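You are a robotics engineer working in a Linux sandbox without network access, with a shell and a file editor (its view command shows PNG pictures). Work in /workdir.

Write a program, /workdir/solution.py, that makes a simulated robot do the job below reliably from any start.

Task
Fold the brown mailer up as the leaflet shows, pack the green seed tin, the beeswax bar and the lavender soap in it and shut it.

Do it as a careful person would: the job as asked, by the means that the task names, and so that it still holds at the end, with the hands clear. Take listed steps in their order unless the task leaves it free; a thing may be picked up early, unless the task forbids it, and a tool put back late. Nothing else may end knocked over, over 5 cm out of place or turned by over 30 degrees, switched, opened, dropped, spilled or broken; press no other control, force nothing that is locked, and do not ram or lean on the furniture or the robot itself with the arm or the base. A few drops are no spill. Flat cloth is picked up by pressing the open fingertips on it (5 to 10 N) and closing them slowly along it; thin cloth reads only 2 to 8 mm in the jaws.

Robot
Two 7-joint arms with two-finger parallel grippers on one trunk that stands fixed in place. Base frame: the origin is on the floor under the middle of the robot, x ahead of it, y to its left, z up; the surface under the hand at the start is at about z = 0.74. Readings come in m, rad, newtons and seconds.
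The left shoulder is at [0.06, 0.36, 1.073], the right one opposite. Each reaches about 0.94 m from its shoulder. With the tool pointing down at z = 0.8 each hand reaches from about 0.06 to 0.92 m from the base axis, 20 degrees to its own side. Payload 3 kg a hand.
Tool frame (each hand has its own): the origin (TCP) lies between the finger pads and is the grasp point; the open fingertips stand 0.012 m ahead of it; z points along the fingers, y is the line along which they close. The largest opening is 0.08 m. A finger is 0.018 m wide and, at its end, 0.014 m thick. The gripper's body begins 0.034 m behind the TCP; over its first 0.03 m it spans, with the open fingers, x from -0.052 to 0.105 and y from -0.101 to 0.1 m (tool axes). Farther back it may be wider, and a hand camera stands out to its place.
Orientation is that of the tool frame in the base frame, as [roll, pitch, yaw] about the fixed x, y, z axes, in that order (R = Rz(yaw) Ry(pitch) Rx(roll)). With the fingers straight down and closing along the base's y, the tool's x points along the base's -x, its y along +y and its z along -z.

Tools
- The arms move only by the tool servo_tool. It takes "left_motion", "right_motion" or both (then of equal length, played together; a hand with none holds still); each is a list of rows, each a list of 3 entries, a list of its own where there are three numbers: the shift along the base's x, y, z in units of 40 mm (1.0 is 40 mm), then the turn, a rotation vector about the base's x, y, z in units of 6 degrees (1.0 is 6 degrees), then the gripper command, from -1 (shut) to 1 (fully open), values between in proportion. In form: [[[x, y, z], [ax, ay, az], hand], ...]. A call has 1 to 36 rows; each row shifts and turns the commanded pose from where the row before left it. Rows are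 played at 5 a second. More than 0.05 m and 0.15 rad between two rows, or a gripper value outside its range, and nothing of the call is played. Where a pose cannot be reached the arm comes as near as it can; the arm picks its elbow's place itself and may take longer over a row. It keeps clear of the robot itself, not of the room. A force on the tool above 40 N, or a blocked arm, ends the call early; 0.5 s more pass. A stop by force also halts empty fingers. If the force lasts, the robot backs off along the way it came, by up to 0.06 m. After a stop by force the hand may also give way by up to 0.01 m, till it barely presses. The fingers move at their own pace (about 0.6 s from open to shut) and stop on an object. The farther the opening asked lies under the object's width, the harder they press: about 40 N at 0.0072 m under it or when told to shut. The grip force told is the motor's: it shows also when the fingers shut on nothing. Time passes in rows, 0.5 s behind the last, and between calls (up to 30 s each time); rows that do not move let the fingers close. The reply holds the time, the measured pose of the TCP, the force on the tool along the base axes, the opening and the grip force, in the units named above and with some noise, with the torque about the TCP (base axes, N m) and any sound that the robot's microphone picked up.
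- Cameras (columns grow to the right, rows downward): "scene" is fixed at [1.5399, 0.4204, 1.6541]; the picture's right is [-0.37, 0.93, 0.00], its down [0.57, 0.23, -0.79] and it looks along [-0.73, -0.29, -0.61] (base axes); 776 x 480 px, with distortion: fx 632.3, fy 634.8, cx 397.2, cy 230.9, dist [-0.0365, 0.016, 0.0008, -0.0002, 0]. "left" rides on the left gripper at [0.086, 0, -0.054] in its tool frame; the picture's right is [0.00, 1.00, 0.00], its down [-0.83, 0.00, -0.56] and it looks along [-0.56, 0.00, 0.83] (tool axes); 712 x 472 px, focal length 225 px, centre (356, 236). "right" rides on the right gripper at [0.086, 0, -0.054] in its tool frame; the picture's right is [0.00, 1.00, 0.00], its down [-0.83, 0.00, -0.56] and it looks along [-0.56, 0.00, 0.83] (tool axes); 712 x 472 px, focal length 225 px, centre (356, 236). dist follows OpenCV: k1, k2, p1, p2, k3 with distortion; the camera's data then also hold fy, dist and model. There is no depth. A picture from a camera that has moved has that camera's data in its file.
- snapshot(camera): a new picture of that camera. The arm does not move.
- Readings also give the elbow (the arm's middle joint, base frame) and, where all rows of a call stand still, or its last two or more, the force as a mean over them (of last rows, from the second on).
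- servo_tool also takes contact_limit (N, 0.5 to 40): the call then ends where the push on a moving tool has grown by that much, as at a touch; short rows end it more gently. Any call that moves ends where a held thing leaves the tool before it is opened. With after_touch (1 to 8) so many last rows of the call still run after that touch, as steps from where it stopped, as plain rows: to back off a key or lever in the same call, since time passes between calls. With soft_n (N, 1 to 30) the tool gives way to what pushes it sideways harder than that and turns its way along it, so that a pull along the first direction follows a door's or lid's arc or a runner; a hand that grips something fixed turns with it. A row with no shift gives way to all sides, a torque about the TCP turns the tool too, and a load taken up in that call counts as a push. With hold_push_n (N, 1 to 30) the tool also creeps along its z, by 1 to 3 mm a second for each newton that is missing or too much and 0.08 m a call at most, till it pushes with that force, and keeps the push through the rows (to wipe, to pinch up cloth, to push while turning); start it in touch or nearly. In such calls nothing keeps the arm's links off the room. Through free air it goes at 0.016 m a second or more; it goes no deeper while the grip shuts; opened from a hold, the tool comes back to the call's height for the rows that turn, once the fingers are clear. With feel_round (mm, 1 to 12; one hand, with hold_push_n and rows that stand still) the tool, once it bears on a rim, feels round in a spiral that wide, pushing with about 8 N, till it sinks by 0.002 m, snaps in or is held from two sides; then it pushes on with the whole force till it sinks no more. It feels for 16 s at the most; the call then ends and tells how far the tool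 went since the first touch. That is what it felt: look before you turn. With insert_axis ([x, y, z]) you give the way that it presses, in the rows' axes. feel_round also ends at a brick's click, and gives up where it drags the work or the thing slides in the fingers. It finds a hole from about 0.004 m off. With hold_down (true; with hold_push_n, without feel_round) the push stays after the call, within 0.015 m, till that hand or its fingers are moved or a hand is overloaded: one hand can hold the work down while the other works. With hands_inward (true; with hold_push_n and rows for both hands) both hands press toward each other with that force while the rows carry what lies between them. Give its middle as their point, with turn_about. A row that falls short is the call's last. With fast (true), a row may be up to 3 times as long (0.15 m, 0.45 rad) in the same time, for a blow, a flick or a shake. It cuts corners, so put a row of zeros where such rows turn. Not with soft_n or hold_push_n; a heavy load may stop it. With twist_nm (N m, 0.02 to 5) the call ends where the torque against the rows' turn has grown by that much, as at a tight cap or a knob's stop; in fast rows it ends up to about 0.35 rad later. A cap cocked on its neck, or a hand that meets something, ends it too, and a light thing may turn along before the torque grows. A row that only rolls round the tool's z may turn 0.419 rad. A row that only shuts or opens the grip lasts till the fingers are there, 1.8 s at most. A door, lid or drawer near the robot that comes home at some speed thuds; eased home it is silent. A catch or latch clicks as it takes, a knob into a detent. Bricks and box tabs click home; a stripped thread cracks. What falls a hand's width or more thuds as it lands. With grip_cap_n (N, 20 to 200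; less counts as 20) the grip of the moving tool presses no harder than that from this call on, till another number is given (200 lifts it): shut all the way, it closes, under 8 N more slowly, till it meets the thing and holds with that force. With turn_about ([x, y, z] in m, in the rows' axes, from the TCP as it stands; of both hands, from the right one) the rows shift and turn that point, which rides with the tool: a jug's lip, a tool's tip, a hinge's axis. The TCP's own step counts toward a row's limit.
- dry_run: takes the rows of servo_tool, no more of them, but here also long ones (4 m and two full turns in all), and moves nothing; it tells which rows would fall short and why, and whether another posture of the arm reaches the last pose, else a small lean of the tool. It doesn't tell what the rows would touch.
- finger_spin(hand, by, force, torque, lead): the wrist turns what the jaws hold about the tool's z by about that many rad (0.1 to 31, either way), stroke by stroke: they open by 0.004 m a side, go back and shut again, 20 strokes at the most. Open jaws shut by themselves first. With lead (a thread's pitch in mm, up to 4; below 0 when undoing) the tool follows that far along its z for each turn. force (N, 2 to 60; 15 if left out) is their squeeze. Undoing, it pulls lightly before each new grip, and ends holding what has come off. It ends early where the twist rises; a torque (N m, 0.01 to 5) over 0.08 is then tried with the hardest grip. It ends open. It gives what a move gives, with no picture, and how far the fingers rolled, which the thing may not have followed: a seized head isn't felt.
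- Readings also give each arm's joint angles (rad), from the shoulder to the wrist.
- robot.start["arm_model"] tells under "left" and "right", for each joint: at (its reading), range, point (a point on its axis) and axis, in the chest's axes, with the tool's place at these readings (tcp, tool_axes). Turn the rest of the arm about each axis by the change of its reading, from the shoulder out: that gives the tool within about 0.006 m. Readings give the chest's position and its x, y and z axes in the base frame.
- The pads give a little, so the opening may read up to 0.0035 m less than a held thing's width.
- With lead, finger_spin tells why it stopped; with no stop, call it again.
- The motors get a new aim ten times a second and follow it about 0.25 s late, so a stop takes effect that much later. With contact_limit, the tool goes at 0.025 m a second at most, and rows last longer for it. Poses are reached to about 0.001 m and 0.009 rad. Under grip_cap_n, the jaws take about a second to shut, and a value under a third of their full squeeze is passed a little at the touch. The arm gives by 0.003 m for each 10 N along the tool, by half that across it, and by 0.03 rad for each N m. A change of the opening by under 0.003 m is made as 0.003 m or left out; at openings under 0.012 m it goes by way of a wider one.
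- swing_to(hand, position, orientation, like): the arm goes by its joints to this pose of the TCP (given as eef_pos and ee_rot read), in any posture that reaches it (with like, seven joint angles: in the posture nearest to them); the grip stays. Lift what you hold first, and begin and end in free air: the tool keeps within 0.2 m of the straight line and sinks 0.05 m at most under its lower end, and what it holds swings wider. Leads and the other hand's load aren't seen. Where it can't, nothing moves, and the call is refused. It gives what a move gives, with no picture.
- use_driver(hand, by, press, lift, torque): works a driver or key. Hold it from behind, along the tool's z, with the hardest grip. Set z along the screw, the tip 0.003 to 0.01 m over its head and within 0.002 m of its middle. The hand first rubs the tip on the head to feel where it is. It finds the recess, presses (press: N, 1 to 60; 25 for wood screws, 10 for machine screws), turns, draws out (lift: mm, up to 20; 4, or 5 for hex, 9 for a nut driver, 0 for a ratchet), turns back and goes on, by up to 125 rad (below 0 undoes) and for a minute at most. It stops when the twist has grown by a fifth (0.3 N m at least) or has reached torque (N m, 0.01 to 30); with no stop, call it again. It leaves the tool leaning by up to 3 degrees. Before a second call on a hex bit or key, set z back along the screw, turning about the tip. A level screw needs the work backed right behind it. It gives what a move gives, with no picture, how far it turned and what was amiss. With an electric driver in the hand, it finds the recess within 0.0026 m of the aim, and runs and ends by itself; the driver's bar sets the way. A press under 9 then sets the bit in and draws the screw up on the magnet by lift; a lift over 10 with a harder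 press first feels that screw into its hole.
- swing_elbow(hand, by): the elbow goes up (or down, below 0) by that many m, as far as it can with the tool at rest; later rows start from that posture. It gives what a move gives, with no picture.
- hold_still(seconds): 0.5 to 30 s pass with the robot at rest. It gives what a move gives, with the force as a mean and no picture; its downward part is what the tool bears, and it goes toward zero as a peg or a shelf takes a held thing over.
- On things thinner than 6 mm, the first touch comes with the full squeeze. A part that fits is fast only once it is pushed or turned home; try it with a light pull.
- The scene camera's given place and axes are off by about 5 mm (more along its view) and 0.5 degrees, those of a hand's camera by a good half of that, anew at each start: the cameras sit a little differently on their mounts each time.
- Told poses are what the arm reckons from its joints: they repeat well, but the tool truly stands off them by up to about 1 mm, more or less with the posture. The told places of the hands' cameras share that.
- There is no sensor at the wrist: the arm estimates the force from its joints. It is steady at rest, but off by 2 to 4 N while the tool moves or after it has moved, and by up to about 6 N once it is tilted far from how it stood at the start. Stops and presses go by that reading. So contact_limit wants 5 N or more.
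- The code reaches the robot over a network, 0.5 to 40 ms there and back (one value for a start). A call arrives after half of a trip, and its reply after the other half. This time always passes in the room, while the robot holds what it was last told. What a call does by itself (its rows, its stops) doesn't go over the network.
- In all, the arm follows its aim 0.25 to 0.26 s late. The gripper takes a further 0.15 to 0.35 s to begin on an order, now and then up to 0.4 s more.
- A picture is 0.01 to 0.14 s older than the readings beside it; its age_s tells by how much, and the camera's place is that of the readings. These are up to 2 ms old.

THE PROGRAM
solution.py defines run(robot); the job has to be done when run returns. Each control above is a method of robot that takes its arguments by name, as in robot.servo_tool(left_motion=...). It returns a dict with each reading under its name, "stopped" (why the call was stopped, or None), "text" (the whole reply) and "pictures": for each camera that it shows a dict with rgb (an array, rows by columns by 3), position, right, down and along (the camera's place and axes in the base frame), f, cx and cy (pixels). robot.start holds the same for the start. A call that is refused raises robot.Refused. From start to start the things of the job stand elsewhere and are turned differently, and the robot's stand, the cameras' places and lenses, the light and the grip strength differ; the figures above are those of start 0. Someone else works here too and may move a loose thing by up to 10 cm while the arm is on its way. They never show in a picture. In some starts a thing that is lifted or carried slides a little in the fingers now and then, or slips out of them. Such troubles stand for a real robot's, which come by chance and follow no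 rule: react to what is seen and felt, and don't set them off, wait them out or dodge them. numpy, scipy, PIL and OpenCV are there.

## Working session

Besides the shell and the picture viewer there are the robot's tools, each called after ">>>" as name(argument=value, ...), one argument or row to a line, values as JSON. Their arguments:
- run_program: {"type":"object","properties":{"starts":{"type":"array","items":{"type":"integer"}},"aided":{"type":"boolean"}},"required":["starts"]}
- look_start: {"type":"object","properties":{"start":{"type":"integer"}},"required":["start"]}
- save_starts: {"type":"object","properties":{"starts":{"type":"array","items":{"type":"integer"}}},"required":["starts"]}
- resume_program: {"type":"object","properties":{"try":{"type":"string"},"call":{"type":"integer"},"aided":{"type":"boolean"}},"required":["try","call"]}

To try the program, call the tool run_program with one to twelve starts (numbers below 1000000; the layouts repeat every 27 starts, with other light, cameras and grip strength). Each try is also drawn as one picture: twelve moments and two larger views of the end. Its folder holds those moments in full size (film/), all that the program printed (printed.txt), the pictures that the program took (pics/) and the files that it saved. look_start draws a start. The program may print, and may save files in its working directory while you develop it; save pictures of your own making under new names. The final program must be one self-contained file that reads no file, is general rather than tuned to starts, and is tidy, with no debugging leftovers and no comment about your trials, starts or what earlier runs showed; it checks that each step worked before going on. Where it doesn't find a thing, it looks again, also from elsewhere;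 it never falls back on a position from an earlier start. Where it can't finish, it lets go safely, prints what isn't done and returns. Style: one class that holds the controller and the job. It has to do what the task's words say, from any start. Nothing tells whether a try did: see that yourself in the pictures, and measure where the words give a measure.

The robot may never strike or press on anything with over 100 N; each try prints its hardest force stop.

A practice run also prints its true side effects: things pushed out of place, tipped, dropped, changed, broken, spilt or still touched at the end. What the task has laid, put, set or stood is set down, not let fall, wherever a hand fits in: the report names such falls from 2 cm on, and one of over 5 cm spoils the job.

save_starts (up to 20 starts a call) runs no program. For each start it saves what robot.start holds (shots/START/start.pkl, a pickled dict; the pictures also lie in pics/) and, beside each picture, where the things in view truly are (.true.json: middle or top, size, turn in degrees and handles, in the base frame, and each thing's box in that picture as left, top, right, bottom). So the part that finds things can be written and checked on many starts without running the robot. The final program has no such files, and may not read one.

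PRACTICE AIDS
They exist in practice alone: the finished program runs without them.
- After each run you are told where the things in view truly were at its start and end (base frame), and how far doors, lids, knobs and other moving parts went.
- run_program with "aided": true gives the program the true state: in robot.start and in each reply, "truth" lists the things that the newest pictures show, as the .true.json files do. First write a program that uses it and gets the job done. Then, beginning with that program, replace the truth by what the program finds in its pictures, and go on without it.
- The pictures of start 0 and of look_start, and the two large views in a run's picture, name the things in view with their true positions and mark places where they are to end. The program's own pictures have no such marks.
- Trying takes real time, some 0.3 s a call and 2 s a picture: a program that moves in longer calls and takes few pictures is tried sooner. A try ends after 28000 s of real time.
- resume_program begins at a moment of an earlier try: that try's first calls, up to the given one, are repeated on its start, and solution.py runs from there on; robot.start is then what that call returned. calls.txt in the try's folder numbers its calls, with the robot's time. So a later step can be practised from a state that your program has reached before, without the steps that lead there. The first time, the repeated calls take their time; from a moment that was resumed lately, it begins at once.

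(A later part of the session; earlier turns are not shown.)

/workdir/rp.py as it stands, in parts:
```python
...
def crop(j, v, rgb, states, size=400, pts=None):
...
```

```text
truly, at the end (base frame, m): brown mailer middle [0.56, 0.093, 0.741], turned 1.0 degrees; mailer leaflet middle [0.569, -0.328, 0.873], turned -169.0 degrees; brown mailer left wall top middle [0.47, 0.092, 0.8], turned to 90.3 degrees (shut 90.0, open 0.0); brown mailer back wall middle [0.56, 0.144, 0.771], turned to 90.7 degrees (shut 90.0, open 0.0); brown mailer lid middle [0.56, 0.094, 0.798], turned to 91.5 degrees (shut 90.0, open 0.0); brown mailer front wall middle [0.561, 0.041, 0.77], turned to 89.3 degrees (shut 90.0, open 0.0); brown mailer left inner wall middle [0.474, 0.092, 0.771], turned to 89.0 degrees (shut 90.0, open 0.0); brown mailer left outer wall middle [0.467, 0.092, 0.771], turned to 89.5 degrees (shut 90.0, open 0.0); brown mailer right wall top middle [0.65, 0.094, 0.8], turned to 87.1 degrees (shut 90.0, open 0.0); brown mailer right lid wing middle [0.641, 0.095, 0.777], turned to 93.5 degrees (shut 90.0, open 0.0); brown mailer right inner wall middle [0.647, 0.094, 0.772], turned to 92.2 degrees (shut 90.0, open 0.0); brown mailer right outer wall middle [0.654, 0.094, 0.771], turned to 89.5 degrees (shut 90.0, open 0.0)
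truly, parts that move: brown mailer left front ear turns from 90 (shut) to 0 (open) degrees: -0 at the start, -22.3 to 163.1 on the way, 89.4 at the end; brown mailer front wall turns from 90 (shut) to 0 (open) degrees: 0 at the start, 0 to 146.1 on the way, 89.3 at the end; brown mailer left outer wall turns from 90 (shut) to 0 (open) degrees: -0 at the start, -0 to 90.9 on the way, 89.5 at the end; brown mailer left wall top turns from 90 (shut) to 0 (open) degrees: -0 at the start, -0 to 97.7 on the way, 90.3 at the end; brown mailer left inner wall turns from 90 (shut) to 0 (open) degrees: -0 at the start, -0 to 109.5 on the way, 89 at the end; brown mailer right lid wing turns from 90 (shut) to 0 (open) degrees: 0 at the start, -1.4 to 157.4 on the way, 93.5 at the end; brown mailer tuck flap turns from 90 (shut) to 0 (open) degrees: -0 at the start, -1.2 to 116.7 on the way, 88 at the end; brown mailer left back ear turns from 90 (shut) to 0 (open) degrees: 0 at the start, -45.6 to 163.6 on the way, 89.4 at the end
The mailer is folded, packed and shut.

start 106: the program ran to its end; ended at 1100 s after 676 calls; force stops 2, the hardest at 40 N; side effects: none; picture: runs/079_start106/film.png
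truly, at the start (base frame, m): brown mailer middle [0.589, 0.232, 0.741], turned 22.0 degrees; green seed tin middle [0.917, 0.14, 0.748], turned -47.0 degrees; brown mailer inside top [0.588, 0.236, 0.743], turned 22.0 degrees; beeswax bar middle [0.875, 0.278, 0.748], turned -87.0 degrees; lavender soap middle [0.344, 0.261, 0.749], turned -139.0 degrees; brown mailer tuck flap middle [0.502, 0.45, 0.741], turned to -0.0 degrees (shut 90.0, open 0.0); brown mailer left lid wing middle [0.434, 0.342, 0.741], turned to 0.0 degrees (shut 90.0, open 0.0); brown mailer lid middle [0.53, 0.38, 0.741], turned to -0.0 degrees (shut 90.0, open 0.0); brown mailer back wall middle [0.559, 0.307, 0.741], turned to -0.0 degrees (shut 90.0, open 0.0); brown mailer left back ear middle [0.456, 0.264, 0.741], turned to 0.0 degrees (shut 90.0, open 0.0); brown mailer right lid wing middle [0.626, 0.419, 0.741], turned to 0.0 degrees (shut 90.0, open 0.0); mailer leaflet middle [0.602, -0.114, 0.873], turned -177.0 degrees; brown mailer right back ear middle [0.664, 0.347, 0.741], turned to 0.0 degrees (shut 90.0, open 0.0); brown mailer left outer wall middle [0.475, 0.187, 0.741], turned to -0.0 degrees (shut 90.0, open 0.0); brown mailer left wall top middle [0.445, 0.175, 0.741], turned to -0.0 degrees (shut 90.0, open 0.0); brown mailer left front ear middle [0.514, 0.117, 0.741], turned to -0.0 degrees (shut 90.0, open 0.0)
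truly, at the end (base frame, m): mailer leaflet middle [0.602, -0.114, 0.873], turned -177.0 degrees; brown mailer back wall middle [0.478, 0.227, 0.771], turned to 91.1 degrees (shut 90.0, open 0.0); brown mailer front wall middle [0.478, 0.124, 0.77], turned to 89.3 degrees (shut 90.0, open 0.0); brown mailer lid middle [0.478, 0.177, 0.797], turned to 91.5 degrees (shut 90.0, open 0.0); brown mailer left wall top middle [0.388, 0.176, 0.799], turned to 90.5 degrees (shut 90.0, open 0.0); brown mailer right wall top middle [0.568, 0.176, 0.8], turned to 88.9 degrees (shut 90.0, open 0.0); brown mailer left inner wall middle [0.392, 0.176, 0.771], turned to 88.8 degrees (shut 90.0, open 0.0); brown mailer left outer wall middle [0.384, 0.176, 0.771], turned to 89.5 degrees (shut 90.0, open 0.0); brown mailer right lid wing middle [0.559, 0.177, 0.776], turned to 92.9 degrees (shut 90.0, open 0.0); brown mailer right inner wall middle [0.564, 0.176, 0.771], turned to 90.4 degrees (shut 90.0, open 0.0); brown mailer right outer wall middle [0.571, 0.176, 0.771], turned to 89.5 degrees (shut 90.0, open 0.0)
truly, parts that move: brown mailer tuck flap turns from 90 (shut) to 0 (open) degrees: -0 at the start, -2.4 to 117.1 on the way, 88 at the end; brown mailer left lid wing turns from 90 (shut) to 0 (open) degrees: 0 at the start, 0 to 160.5 on the way, 95.7 at the end; brown mailer lid turns from 90 (shut) to 0 (open) degrees: -0 at the start, -47.9 to 91.5 on the way, 91.5 at the end; brown mailer back wall turns from 90 (shut) to 0 (open) degrees: -0 at the start, -0 to 153.5 on the way, 91.1 at the end; brown mailer left back ear turns from 90 (shut) to 0 (open) degrees: 0 at the start, -48.6 to 162.6 on the way, 89.5 at the end; brown mailer right lid wing turns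 from 90 (shut) to 0 (open) degrees: 0 at the start, -1.8 to 156.7 on the way, 92.9 at the end; brown mailer right back ear turns from 90 (shut) to 0 (open) degrees: 0 at the start, -48.6 to 163.5 on the way, 89.6 at the end; brown mailer left outer wall turns from 90 (shut) to 0 (open) degrees: -0 at the start, -0 to 90.9 on the way, 89.5 at the end
The mailer is folded, packed and shut.

start 107: the program ran to its end; ended at 1067 s after 622 calls; force stops 1, the hardest at 40 N; side effects: none; picture: runs/079_start107/film.png
truly, at the start (base frame, m): brown mailer middle [0.545, 0.109, 0.741], turned 176.0 degrees; green seed tin middle [0.872, -0.046, 0.748], turned -67.0 degrees; brown mailer inside top [0.545, 0.105, 0.743], turned 176.0 degrees; beeswax bar middle [0.87, 0.159, 0.748], turned 113.0 degrees; lavender soap middle [0.306, 0.01, 0.749], turned -141.0 degrees; mailer leaflet middle [0.54, -0.299, 0.873], turned -176.0 degrees; brown mailer tuck flap middle [0.527, -0.125, 0.741], turned to -0.0 degrees (shut 90.0, open 0.0); brown mailer lid middle [0.533, -0.05, 0.741], turned to -0.0 degrees (shut 90.0, open 0.0); brown mailer left lid wing middle [0.636, -0.058, 0.741], turned to 0.0 degrees (shut 90.0, open 0.0); brown mailer back wall middle [0.539, 0.029, 0.741], turned to -0.0 degrees (shut 90.0, open 0.0); brown mailer right lid wing middle [0.43, -0.042, 0.741], turned to 0.0 degrees (shut 90.0, open 0.0); brown mailer left back ear middle [0.651, 0.022, 0.741], turned to 0.0 degrees (shut 90.0, open 0.0); brown mailer right back ear middle [0.427, 0.039, 0.741], turned to 0.0 degrees (shut 90.0, open 0.0); brown mailer front wall middle [0.552, 0.189, 0.741], turned to 0.0 degrees (shut 90.0, open 0.0); brown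 mailer left outer wall middle [0.667, 0.1, 0.741], turned to -0.0 degrees (shut 90.0, open 0.0); brown mailer right front ear middle [0.439, 0.197, 0.741], turned to -0.0 degrees (shut 90.0, open 0.0)
truly, at the end (base frame, m): brown mailer middle [0.559, 0.115, 0.741], turned 1.0 degrees; mailer leaflet middle [0.54, -0.299, 0.873], turned -176.0 degrees; brown mailer left wall top middle [0.469, 0.113, 0.799], turned to 90.6 degrees (shut 90.0, open 0.0); brown mailer back wall middle [0.558, 0.166, 0.771], turned to 90.8 degrees (shut 90.0, open 0.0); brown mailer lid middle [0.559, 0.116, 0.798], turned to 91.5 degrees (shut 90.0, open 0.0); brown mailer front wall middle [0.56, 0.063, 0.77], turned to 89.4 degrees (shut 90.0, open 0.0); brown mailer left inner wall middle [0.473, 0.114, 0.771], turned to 88.7 degrees (shut 90.0, open 0.0); brown mailer left outer wall middle [0.466, 0.113, 0.771], turned to 89.5 degrees (shut 90.0, open 0.0); brown mailer right wall top middle [0.649, 0.117, 0.8], turned to 90.1 degrees (shut 90.0, open 0.0); brown mailer right lid wing middle [0.639, 0.118, 0.777], turned to 94.9 degrees (shut 90.0, open 0.0); brown mailer right inner wall middle [0.646, 0.117, 0.771], turned to 89.2 degrees (shut 90.0, open 0.0); brown mailer right outer wall middle [0.653, 0.117, 0.771], turned to 89.5 degrees (shut 90.0, open 0.0)
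truly, parts that move: brown mailer tuck flap turns from 90 (shut) to 0 (open) degrees: -0 at the start, -2.2 to 115.8 on the way, 88 at the end; brown mailer lid turns from 90 (shut) to 0 (open) degrees: -0 at the start, -52.7 to 91.5 on the way, 91.5 at the end; brown mailer left lid wing turns from 90 (shut) to 0 (open) degrees: 0 at the start, -0.7 to 159.1 on the way, 94.9 at the end; brown mailer back wall turns from 90 (shut) to 0 (open) degrees: -0 at the start, -0 to 154.3 on the way, 90.8 at the end; brown mailer right lid wing turns from 90 (shut) to 0 (open) degrees: 0 at the start, -1.3 to 159.2 on the way, 94.9 at the end; brown mailer left back ear turns from 90 (shut) to 0 (open) degrees: 0 at the start, -51.6 to 166.2 on the way, 89.5 at the end; brown mailer right back ear turns from 90 (shut) to 0 (open) degrees: 0 at the start, -51.6 to 161.6 on the way, 89.5 at the end; brown mailer front wall turns from 90 (shut) to 0 (open) degrees: 0 at the start, 0 to 145.8 on the way, 89.4 at the end
The mailer is folded, packed and shut.

start 108: the program ran to its end; ended at 1094 s after 646 calls; force stops 1, the hardest at 40 N; side effects: none; picture: runs/079_start108/film.png
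truly, at the start (base frame, m): brown mailer middle [0.638, -0.013, 0.741], turned 174.0 degrees; green seed tin middle [0.896, -0.129, 0.748], turned -173.0 degrees; brown mailer inside top [0.637, -0.017, 0.743], turned 174.0 degrees; beeswax bar middle [0.81, -0.166, 0.748], turned -101.0 degrees; lavender soap middle [0.43, 0.097, 0.749], turned -162.0 degrees; brown mailer tuck flap middle [0.615, -0.246, 0.741], turned to -0.0 degrees (shut 90.0, open 0.0); mailer leaflet middle [0.482, -0.362, 0.873], turned 177.0 degrees; brown mailer lid middle [0.622, -0.171, 0.741], turned to -0.0 degrees (shut 90.0, open 0.0); brown mailer left lid wing middle [0.724, -0.182, 0.741], turned to 0.0 degrees (shut 90.0, open 0.0); brown mailer right lid wing middle [0.519, -0.162, 0.741], turned to 0.0 degrees (shut 90.0, open 0.0); brown mailer back wall middle [0.63, -0.093, 0.741], turned to -0.0 degrees (shut 90.0, open 0.0); brown mailer left back ear middle [0.742, -0.102, 0.741], turned to 0.0 degrees (shut 90.0, open 0.0); brown mailer right front ear middle [0.533, 0.077, 0.741], turned to -0.0 degrees (shut 90.0, open 0.0); brown mailer front wall middle [0.645, 0.067, 0.741], turned to 0.0 degrees (shut 90.0, open 0.0); brown mailer right back ear middle [0.518, -0.08, 0.741], turned to 0.0 degrees (shut 90.0, open 0.0); brown mailer right outer wall middle [0.516, -0.001, 0.741], turned to -0.0 degrees (shut 90.0, open 0.0)
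truly, at the end (base frame, m): brown mailer middle [0.56, 0.041, 0.741], turned 0.0 degrees; mailer leaflet middle [0.482, -0.362, 0.873], turned 177.0 degrees; brown mailer left wall top middle [0.469, 0.041, 0.799], turned to 91.0 degrees (shut 90.0, open 0.0); brown mailer back wall middle [0.56, 0.092, 0.771], turned to 90.5 degrees (shut 90.0, open 0.0); brown mailer lid middle [0.56, 0.042, 0.798], turned to 91.5 degrees (shut 90.0, open 0.0); brown mailer front wall middle [0.559, -0.011, 0.77], turned to 89.2 degrees (shut 90.0, open 0.0); brown mailer tuck flap middle [0.559, -0.007, 0.77], turned to 88.0 degrees (shut 90.0, open 0.0); brown mailer left inner wall middle [0.473, 0.041, 0.771], turned to 88.3 degrees (shut 90.0, open 0.0); brown mailer left outer wall middle [0.466, 0.041, 0.771], turned to 89.5 degrees (shut 90.0, open 0.0); brown mailer right wall top middle [0.65, 0.041, 0.799], turned to 90.6 degrees (shut 90.0, open 0.0); brown mailer right lid wing middle [0.64, 0.042, 0.777], turned to 93.4 degrees (shut 90.0, open 0.0); brown mailer right inner wall middle [0.646, 0.041, 0.771], turned to 88.7 degrees (shut 90.0, open 0.0); brown mailer right outer wall middle [0.653, 0.041, 0.771], turned to 89.5 degrees (shut 90.0, open 0.0)
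truly, parts that move: brown mailer tuck flap turns from 90 (shut) to 0 (open) degrees: -0 at the start, -1 to 115.2 on the way, 88 at the end; brown mailer lid turns from 90 (shut) to 0 (open) degrees: -0 at the start, -50.4 to 91.5 on the way, 91.5 at the end; brown mailer left lid wing turns from 90 (shut) to 0 (open) degrees: 0 at the start, -0.1 to 155.8 on the way, 92.8 at the end; brown mailer right lid wing turns from 90 (shut) to 0 (open) degrees: 0 at the start, -1.2 to 156.9 on the way, 93.4 at the end; brown mailer back wall turns from 90 (shut) to 0 (open) degrees: -0 at the start, -0 to 153.9 on the way, 90.5 at the end; brown mailer left back ear turns from 90 (shut) to 0 (open) degrees: 0 at the start, -50.2 to 162.9 on the way, 89.5 at the end; brown mailer right front ear turns from 90 (shut) to 0 (open) degrees: -0 at the start, -23.1 to 163.3 on the way, 89.5 at the end; brown mailer front wall turns from 90 (shut) to 0 (open) degrees: 0 at the start, 0 to 146.4 on the way, 89.2 at the end
The mailer is folded, packed and shut.

start 109: the program ran to its end; ended at 1078 s after 644 calls; force stops 0; side effects: none; picture: runs/079_start109/film.png
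truly, at the start (base frame, m): brown mailer middle [0.607, -0.03, 0.741], turned 135.0 degrees; green seed tin middle [0.809, 0.01, 0.748], turned -3.0 degrees; brown mailer inside top [0.604, -0.033, 0.743], turned 135.0 degrees; beeswax bar middle [0.854, -0.142, 0.748], turned -111.0 degrees; lavender soap middle [0.304, -0.028, 0.749], turned 96.0 degrees; mailer leaflet middle [0.632, -0.379, 0.873], turned 176.0 degrees; brown mailer left lid wing middle [0.567, -0.216, 0.741], turned to 0.0 degrees (shut 90.0, open 0.0); brown mailer tuck flap middle [0.441, -0.196, 0.741], turned to -0.0 degrees (shut 90.0, open 0.0); brown mailer lid middle [0.494, -0.143, 0.741], turned to -0.0 degrees (shut 90.0, open 0.0); brown mailer right front ear middle [0.583, 0.106, 0.741], turned to -0.0 degrees (shut 90.0, open 0.0); brown mailer right inner wall middle [0.475, 0.102, 0.741], turned to -0.0 degrees (shut 90.0, open 0.0); brown mailer right wall top middle [0.497, 0.08, 0.741], turned to -0.0 degrees (shut 90.0, open 0.0); brown mailer left back ear middle [0.631, -0.165, 0.741], turned to 0.0 degrees (shut 90.0, open 0.0); brown mailer right outer wall middle [0.52, 0.057, 0.741], turned to -0.0 degrees (shut 90.0, open 0.0); brown mailer back wall middle [0.55, -0.087, 0.741], turned to -0.0 degrees (shut 90.0, open 0.0); brown mailer right lid wing middle [0.421, -0.07, 0.741], turned to 0.0 degrees (shut 90.0, open 0.0)
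truly, at the end (base frame, m): brown mailer middle [0.56, 0.044, 0.741], turned 0.0 degrees; brown mailer left wall top middle [0.47, 0.044, 0.8], turned to 87.6 degrees (shut 90.0, open 0.0); brown mailer back wall middle [0.56, 0.095, 0.771], turned to 90.4 degrees (shut 90.0, open 0.0); brown mailer front wall middle [0.56, -0.008, 0.77], turned to 89.2 degrees (shut 90.0, open 0.0); brown mailer lid middle [0.56, 0.045, 0.798], turned to 91.5 degrees (shut 90.0, open 0.0); brown mailer tuck flap middle [0.56, -0.005, 0.771], turned to 88.0 degrees (shut 90.0, open 0.0); mailer leaflet middle [0.632, -0.379, 0.873], turned 176.0 degrees; brown mailer left lid wing middle [0.479, 0.045, 0.777], turned to 91.0 degrees (shut 90.0, open 0.0); brown mailer left outer wall middle [0.467, 0.044, 0.771], turned to 89.5 degrees (shut 90.0, open 0.0); brown mailer right wall top middle [0.651, 0.043, 0.8], turned to 87.7 degrees (shut 90.0, open 0.0); brown mailer right inner wall middle [0.647, 0.043, 0.772], turned to 91.6 degrees (shut 90.0, open 0.0); brown mailer right outer wall middle [0.654, 0.043, 0.771], turned to 89.5 degrees (shut 90.0, open 0.0)
truly, parts that move: brown mailer left lid wing turns from 90 (shut) to 0 (open) degrees: 0 at the start, 0 to 152.8 on the way, 91 at the end; brown mailer tuck flap turns from 90 (shut) to 0 (open) degrees: -0 at the start, -1.2 to 115 on the way, 88 at the end; brown mailer lid turns from 90 (shut) to 0 (open) degrees: -0 at the start, -46.8 to 91.5 on the way, 91.5 at the end; brown mailer right front ear turns from 90 (shut) to 0 (open) degrees: -0 at the start, -21 to 162.7 on the way, 89.4 at the end; brown mailer right inner wall turns from 90 (shut) to 0 (open) degrees: -0 at the start, -0 to 107.6 on the way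, 91.6 at the end; brown mailer right wall top turns from 90 (shut) to 0 (open) degrees: -0 at the start, -0 to 99 on the way, 87.7 at the end; brown mailer left back ear turns from 90 (shut) to 0 (open) degrees: 0 at the start, -33 to 162.3 on the way, 89.4 at the end; brown mailer right outer wall turns from 90 (shut) to 0 (open) degrees: -0 at the start, -0 to 90.6 on the way, 89.5 at the end
The mailer is folded, packed and shut.

start 110: the program ran to its end; ended at 1057 s after 622 calls; force stops 0; side effects: none; picture: runs/079_start110/film.png
truly, at the start (base frame, m): brown mailer middle [0.541, 0.109, 0.741], turned 174.0 degrees; green seed tin middle [0.789, -0.007, 0.748], turned -174.0 degrees; brown mailer inside top [0.54, 0.105, 0.743], turned 174.0 degrees; beeswax bar middle [0.888, 0.147, 0.748], turned 100.0 degrees; lavender soap middle [0.35, -0.038, 0.749], turned -101.0 degrees; mailer leaflet middle [0.503, -0.322, 0.873], turned -172.0 degrees; brown mailer tuck flap middle [0.515, -0.124, 0.741], turned to -0.0 degrees (shut 90.0, open 0.0); brown mailer left lid wing middle [0.626, -0.061, 0.741], turned to 0.0 degrees (shut 90.0, open 0.0); brown mailer lid middle [0.523, -0.049, 0.741], turned to -0.0 degrees (shut 90.0, open 0.0); brown mailer left back ear middle [0.644, 0.018, 0.741], turned to 0.0 degrees (shut 90.0, open 0.0); brown mailer front wall middle [0.55, 0.189, 0.741], turned to 0.0 degrees (shut 90.0, open 0.0); brown mailer back wall middle [0.532, 0.029, 0.741], turned to -0.0 degrees (shut 90.0, open 0.0); brown mailer right lid wing middle [0.421, -0.038, 0.741], turned to 0.0 degrees (shut 90.0, open 0.0); brown mailer right front ear middle [0.438, 0.2, 0.741], turned to -0.0 degrees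 (shut 90.0, open 0.0); brown mailer left front ear middle [0.661, 0.176, 0.741], turned to -0.0 degrees (shut 90.0, open 0.0); brown mailer left outer wall middle [0.663, 0.096, 0.741], turned to -0.0 degrees (shut 90.0, open 0.0)
truly, at the end (base frame, m): brown mailer middle [0.561, 0.097, 0.741], turned 0.0 degrees; mailer leaflet middle [0.503, -0.322, 0.873], turned -172.0 degrees; brown mailer left wall top middle [0.47, 0.097, 0.799], turned to 91.4 degrees (shut 90.0, open 0.0); brown mailer back wall middle [0.561, 0.148, 0.771], turned to 90.5 degrees (shut 90.0, open 0.0); brown mailer lid middle [0.561, 0.098, 0.798], turned to 91.4 degrees (shut 90.0, open 0.0); brown mailer front wall middle [0.561, 0.045, 0.77], turned to 89.4 degrees (shut 90.0, open 0.0); brown mailer tuck flap middle [0.561, 0.048, 0.771], turned to 88.1 degrees (shut 90.0, open 0.0); brown mailer left inner wall middle [0.474, 0.097, 0.771], turned to 87.9 degrees (shut 90.0, open 0.0); brown mailer left outer wall middle [0.467, 0.097, 0.771], turned to 89.5 degrees (shut 90.0, open 0.0); brown mailer right wall top middle [0.651, 0.096, 0.799], turned to 90.8 degrees (shut 90.0, open 0.0); brown mailer right lid wing middle [0.641, 0.098, 0.777], turned to 93.5 degrees (shut 90.0, open 0.0); brown mailer right inner wall middle [0.647, 0.096, 0.771], turned to 88.5 degrees (shut 90.0, open 0.0); brown mailer right outer wall middle [0.654, 0.096, 0.771], turned to 89.5 degrees (shut 90.0, open 0.0)
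truly, parts that move: brown mailer tuck flap turns from 90 (shut) to 0 (open) degrees: -0 at the start, -1.2 to 116.3 on the way, 88.1 at the end; brown mailer left lid wing turns from 90 (shut) to 0 (open) degrees: 0 at the start, 0 to 155.4 on the way, 92.6 at the end; brown mailer lid turns from 90 (shut) to 0 (open) degrees: -0 at the start, -46.5 to 91.5 on the way, 91.4 at the end; brown mailer left back ear turns from 90 (shut) to 0 (open) degrees: 0 at the start, -44 to 162.6 on the way, 89.5 at the end; brown mailer front wall turns from 90 (shut) to 0 (open) degrees: 0 at the start, 0 to 145 on the way, 89.4 at the end; brown mailer back wall turns from 90 (shut) to 0 (open) degrees: -0 at the start, -0 to 152.2 on the way, 90.5 at the end; brown mailer right lid wing turns from 90 (shut) to 0 (open) degrees: 0 at the start, -1.1 to 157.2 on the way, 93.5 at the end; brown mailer right front ear turns from 90 (shut) to 0 (open) degrees: -0 at the start, -19.3 to 161.7 on the way, 89.4 at the end
The mailer is folded, packed and shut.

start 111: the program ran to its end; ended at 994 s after 581 calls; force stops 0; side effects: none; picture: runs/079_start111/film.png
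truly, at the start (base frame, m): brown mailer middle [0.541, -0.034, 0.741], turned -46.0 degrees; green seed tin middle [0.839, 0.044, 0.748], turned 88.0 degrees; brown mailer inside top [0.544, -0.032, 0.743], turned -46.0 degrees; beeswax bar middle [0.805, -0.041, 0.748], turned -89.0 degrees; lavender soap middle [0.287, -0.095, 0.749], turned 170.0 degrees; mailer leaflet middle [0.562, -0.351, 0.873], turned -178.0 degrees; brown mailer left lid wing middle [0.585, 0.151, 0.741], turned to 0.0 degrees (shut 90.0, open 0.0); brown mailer tuck flap middle [0.711, 0.128, 0.741], turned to -0.0 degrees (shut 90.0, open 0.0); brown mailer right front ear middle [0.562, -0.17, 0.741], turned to -0.0 degrees (shut 90.0, open 0.0); brown mailer left back ear middle [0.521, 0.102, 0.741], turned to 0.0 degrees (shut 90.0, open 0.0); brown mailer lid middle [0.656, 0.076, 0.741], turned to -0.0 degrees (shut 90.0, open 0.0); brown mailer right wall top middle [0.649, -0.146, 0.741], turned to -0.0 degrees (shut 90.0, open 0.0); brown mailer right outer wall middle [0.626, -0.123, 0.741], turned to -0.0 degrees (shut 90.0, open 0.0); brown mailer right inner wall middle [0.67, -0.169, 0.741], turned to -0.0 degrees (shut 90.0, open 0.0); brown mailer front wall middle [0.484, -0.09, 0.741], turned to 0.0 degrees (shut 90.0, open 0.0); brown mailer back wall middle [0.6, 0.022, 0.741], turned to -0.0 degrees (shut 90.0, open 0.0)
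truly, at the end (base frame, m): brown mailer middle [0.56, 0.081, 0.741], turned 1.0 degrees; mailer leaflet middle [0.562, -0.351, 0.873], turned -178.0 degrees; brown mailer left wall top middle [0.47, 0.079, 0.799], turned to 92.6 degrees (shut 90.0, open 0.0); brown mailer back wall middle [0.559, 0.132, 0.771], turned to 90.6 degrees (shut 90.0, open 0.0); brown mailer front wall middle [0.561, 0.029, 0.77], turned to 89.4 degrees (shut 90.0, open 0.0); brown mailer tuck flap middle [0.561, 0.032, 0.77], turned to 88.0 degrees (shut 90.0, open 0.0); brown mailer lid middle [0.56, 0.082, 0.798], turned to 91.5 degrees (shut 90.0, open 0.0); brown mailer left inner wall middle [0.474, 0.079, 0.771], turned to 86.7 degrees (shut 90.0, open 0.0); brown mailer left outer wall middle [0.467, 0.079, 0.771], turned to 89.5 degrees (shut 90.0, open 0.0); brown mailer right wall top middle [0.65, 0.082, 0.799], turned to 90.7 degrees (shut 90.0, open 0.0); brown mailer right lid wing middle [0.641, 0.084, 0.777], turned to 91.7 degrees (shut 90.0, open 0.0); brown mailer right inner wall middle [0.647, 0.082, 0.771], turned to 88.6 degrees (shut 90.0, open 0.0); brown mailer right outer wall middle [0.654, 0.082, 0.771], turned to 89.5 degrees (shut 90.0, open 0.0)
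truly, parts that move: brown mailer left lid wing turns from 90 (shut) to 0 (open) degrees: 0 at the start, 0 to 158.1 on the way, 94.1 at the end; brown mailer tuck flap turns from 90 (shut) to 0 (open) degrees: -0 at the start, -0.9 to 116.4 on the way, 88 at the end; brown mailer right front ear turns from 90 (shut) to 0 (open) degrees: -0 at the start, -22.7 to 166 on the way, 89.5 at the end; brown mailer left back ear turns from 90 (shut) to 0 (open) degrees: 0 at the start, -39.9 to 161.8 on the way, 89.4 at the end; brown mailer lid turns from 90 (shut) to 0 (open) degrees: -0 at the start, -47.4 to 91.5 on the way, 91.5 at the end; brown mailer right wall top turns from 90 (shut) to 0 (open) degrees: -0 at the start, -0 to 98.9 on the way, 90.7 at the end; brown mailer right outer wall turns from 90 (shut) to 0 (open) degrees: -0 at the start, -0 to 90.6 on the way, 89.5 at the end; brown mailer right inner wall turns from 90 (shut) to 0 (open) degrees: -0 at the start, -0 to 108.5 on the way, 88.6 at the end
The mailer is folded, packed and shut.
```

```bash
cd /workdir && ls runs/079_start101 runs/079_start101/film; ls runs/079_start101/pics | wc -l; ls runs/079_start101/pics | tail -30; tail -60 runs/079_start101/calls.txt | cut -c1-200
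```

```text
runs/079_start101:
calls.txt
film
film.png
pics
printed.txt
solution.py

runs/079_start101/film:
00_0s.png
01_88s.png
02_180s.png
03_382s.png
04_492s.png
05_622s.png
06_716s.png
07_804s.png
08_866s.png
09_921s.png
10_1020s.png
11_1093s.png
394
615_left.json
615_left.png
616_right.json
616_right.png
622_left.json
622_left.png
627_scene.json
627_scene.png
628_left.json
628_left.png
629_right.json
629_right.png
640_scene.json
640_scene.png
641_left.json
641_left.png
642_right.json
642_right.png
648_scene.json
648_scene.png
649_left.json
649_left.png
650_right.json
650_right.png
674_scene.json
674_scene.png
675_left.json
675_left.png
676_right.json
676_right.png
583 1004.9 s servo_tool
584 1006.2 s servo_tool
585 1007.3 s servo_tool
586 1008.4 s servo_tool
587 1009.9 s servo_tool
588 1009.9 s snapshot
589 1010.9 s servo_tool
590 1014.6 s swing_to
591 1017.4 s swing_to
592 1019.6 s servo_tool
593 1019.6 s snapshot
594 1019.6 s snapshot
595 1019.7 s snapshot
596 1021.4 s servo_tool
597 1023.3 s servo_tool
598 1024.4 s servo_tool
599 1031.1 s servo_tool
600 1032.4 s servo_tool
601 1033.5 s servo_tool
602 1035.2 s servo_tool
603 1037.0 s servo_tool
604 1039.4 s swing_to
605 1040.4 s swing_to
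606 1040.4 s snapshot
607 1040.4 s snapshot
608 1040.5 s snapshot
609 1043.8 s swing_to
610 1044.7 s servo_tool
611 1050.4 s servo_tool
612 1052.0 s swing_to
613 1053.5 s servo_tool
614 1053.5 s snapshot
615 1053.5 s snapshot
616 1053.5 s snapshot
617 1056.1 s servo_tool
618 1059.6 s servo_tool
619 1063.3 s servo_tool
620 1064.4 s servo_tool
621 1065.5 s servo_tool
622 1066.4 s servo_tool
623 1067.2 s servo_tool
624 1068.1 s servo_tool
625 1069.0 s servo_tool
626 1069.9 s servo_tool
627 1070.8 s servo_tool
628 1072.3 s servo_tool
629 1073.8 s servo_tool
630 1074.9 s servo_tool
631 1075.8 s servo_tool
632 1077.2 s servo_tool
633 1079.7 s servo_tool
634 1081.4 s servo_tool
635 1086.9 s hold_still
636 1088.4 s servo_tool
637 1089.3 s servo_tool
638 1091.1 s swing_to
639 1092.9 s swing_to
640 1092.9 s snapshot
641 1093.0 s snapshot
642 1093.0 s snapshot
```

View /workdir/runs/079_start101/film.png

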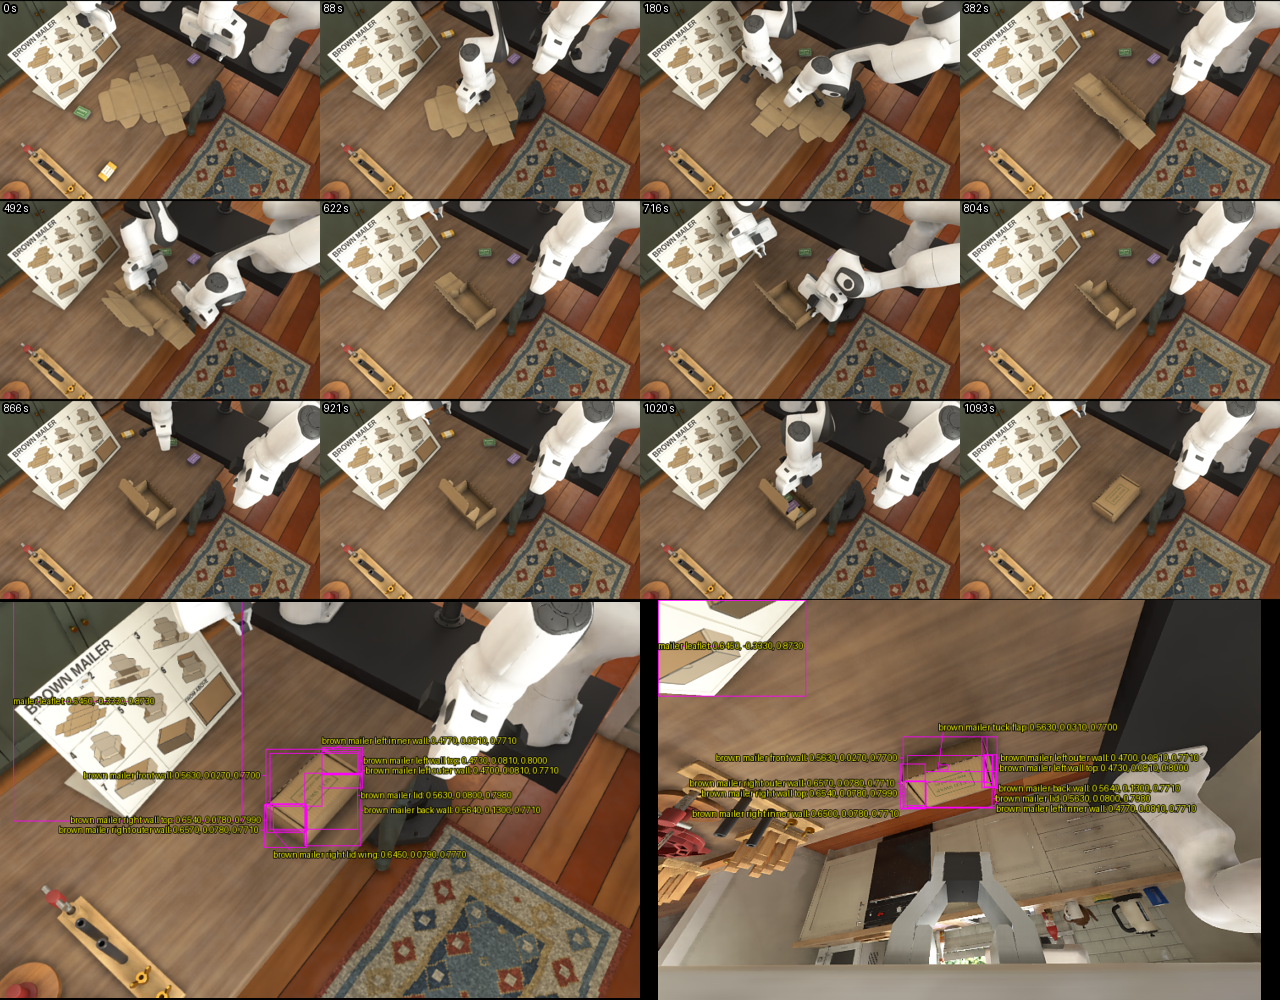

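```bash
cd /workdir && cat > /tmp/mont.py <<'EOF'
import sys, os, re, glob, json
import numpy as np
from PIL import Image, ImageDraw
run=sys.argv[1]
dirs=sorted(glob.glob(f"runs/{run}_start*"))
tiles=[];ends=[]
for d in dirs:
    pics=sorted((int(f.split('_')[0]),f) for f in os.listdir(d+"/pics") if f.endswith(".png"))
    nums={n:f for n,f in pics}
    singles=[(n,f) for n,f in pics if 'scene' not in f and (n-1) not in nums and (n+1) not in nums]
    n,f=singles[-1]
    im=Image.open(f"{d}/pics/{f}").convert("RGB").crop((196,60,516,330)).resize((400,338),Image.LANCZOS)
    ImageDraw.Draw(im).text((4,4),d.split('_')[1]+" "+f,fill=(255,255,0))
    tiles.append(im)
    f=[f for n,f in pics if 'scene' in f][-1]
    im=Image.open(f"{d}/pics/{f}").convert("RGB").resize((400,247),Image.LANCZOS)
    ImageDraw.Draw(im).text((4,4),d.split('_')[1]+" "+f,fill=(255,255,0))
    ends.append(im)
for name,ts in (("inside",tiles),("ends",ends)):
    w,h=ts[0].size
    M=Image.new("RGB",(4*w,((len(ts)+3)//4)*h))
    for i,t in enumerate(ts): M.paste(t,(i%4*w,i//4*h))
    M.save(f"/tmp/{name}_{run}.png")
EOF
python3 /tmp/mont.py 079; for d in runs/079_*; do echo $d; cat $d/printed.txt; cmp $d/solution.py solution.py; done
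```

```text
runs/079_start100
The mailer is folded, packed and shut.
runs/079_start101
packing the green seed tin: stopped in row 4 (left hand): the held thing left the tool; the commanded pose is now the measured one
packing the green seed tin: stopped in row 4 (left hand): the held thing left the tool; the commanded pose is now the measured one
The mailer is folded, packed and shut.
runs/079_start102
making room: the beeswax bar slipped out of the jaws
making room: stopped in row 4 (left hand): the force on the tool passed its limit at 40 N (the readings are from after the stop); the commanded pose is now the measured one
The mailer is folded, packed and shut.
runs/079_start103
The mailer is folded, packed and shut.
runs/079_start104
making room: stopped in row 4 (left hand): the force on the tool passed its limit at 40 N (the readings are from after the stop); the commanded pose is now the measured one
packing the beeswax bar: stopped in row 4 (right hand): the held thing left the tool; the commanded pose is now the measured one
The mailer is folded, packed and shut.
runs/079_start105
The mailer is folded, packed and shut.
runs/079_start106
The mailer is folded, packed and shut.
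runs/079_start107
The mailer is folded, packed and shut.
runs/079_start108
The mailer is folded, packed and shut.
runs/079_start109
The mailer is folded, packed and shut.
runs/079_start110
The mailer is folded, packed and shut.
runs/079_start111
The mailer is folded, packed and shut.
```

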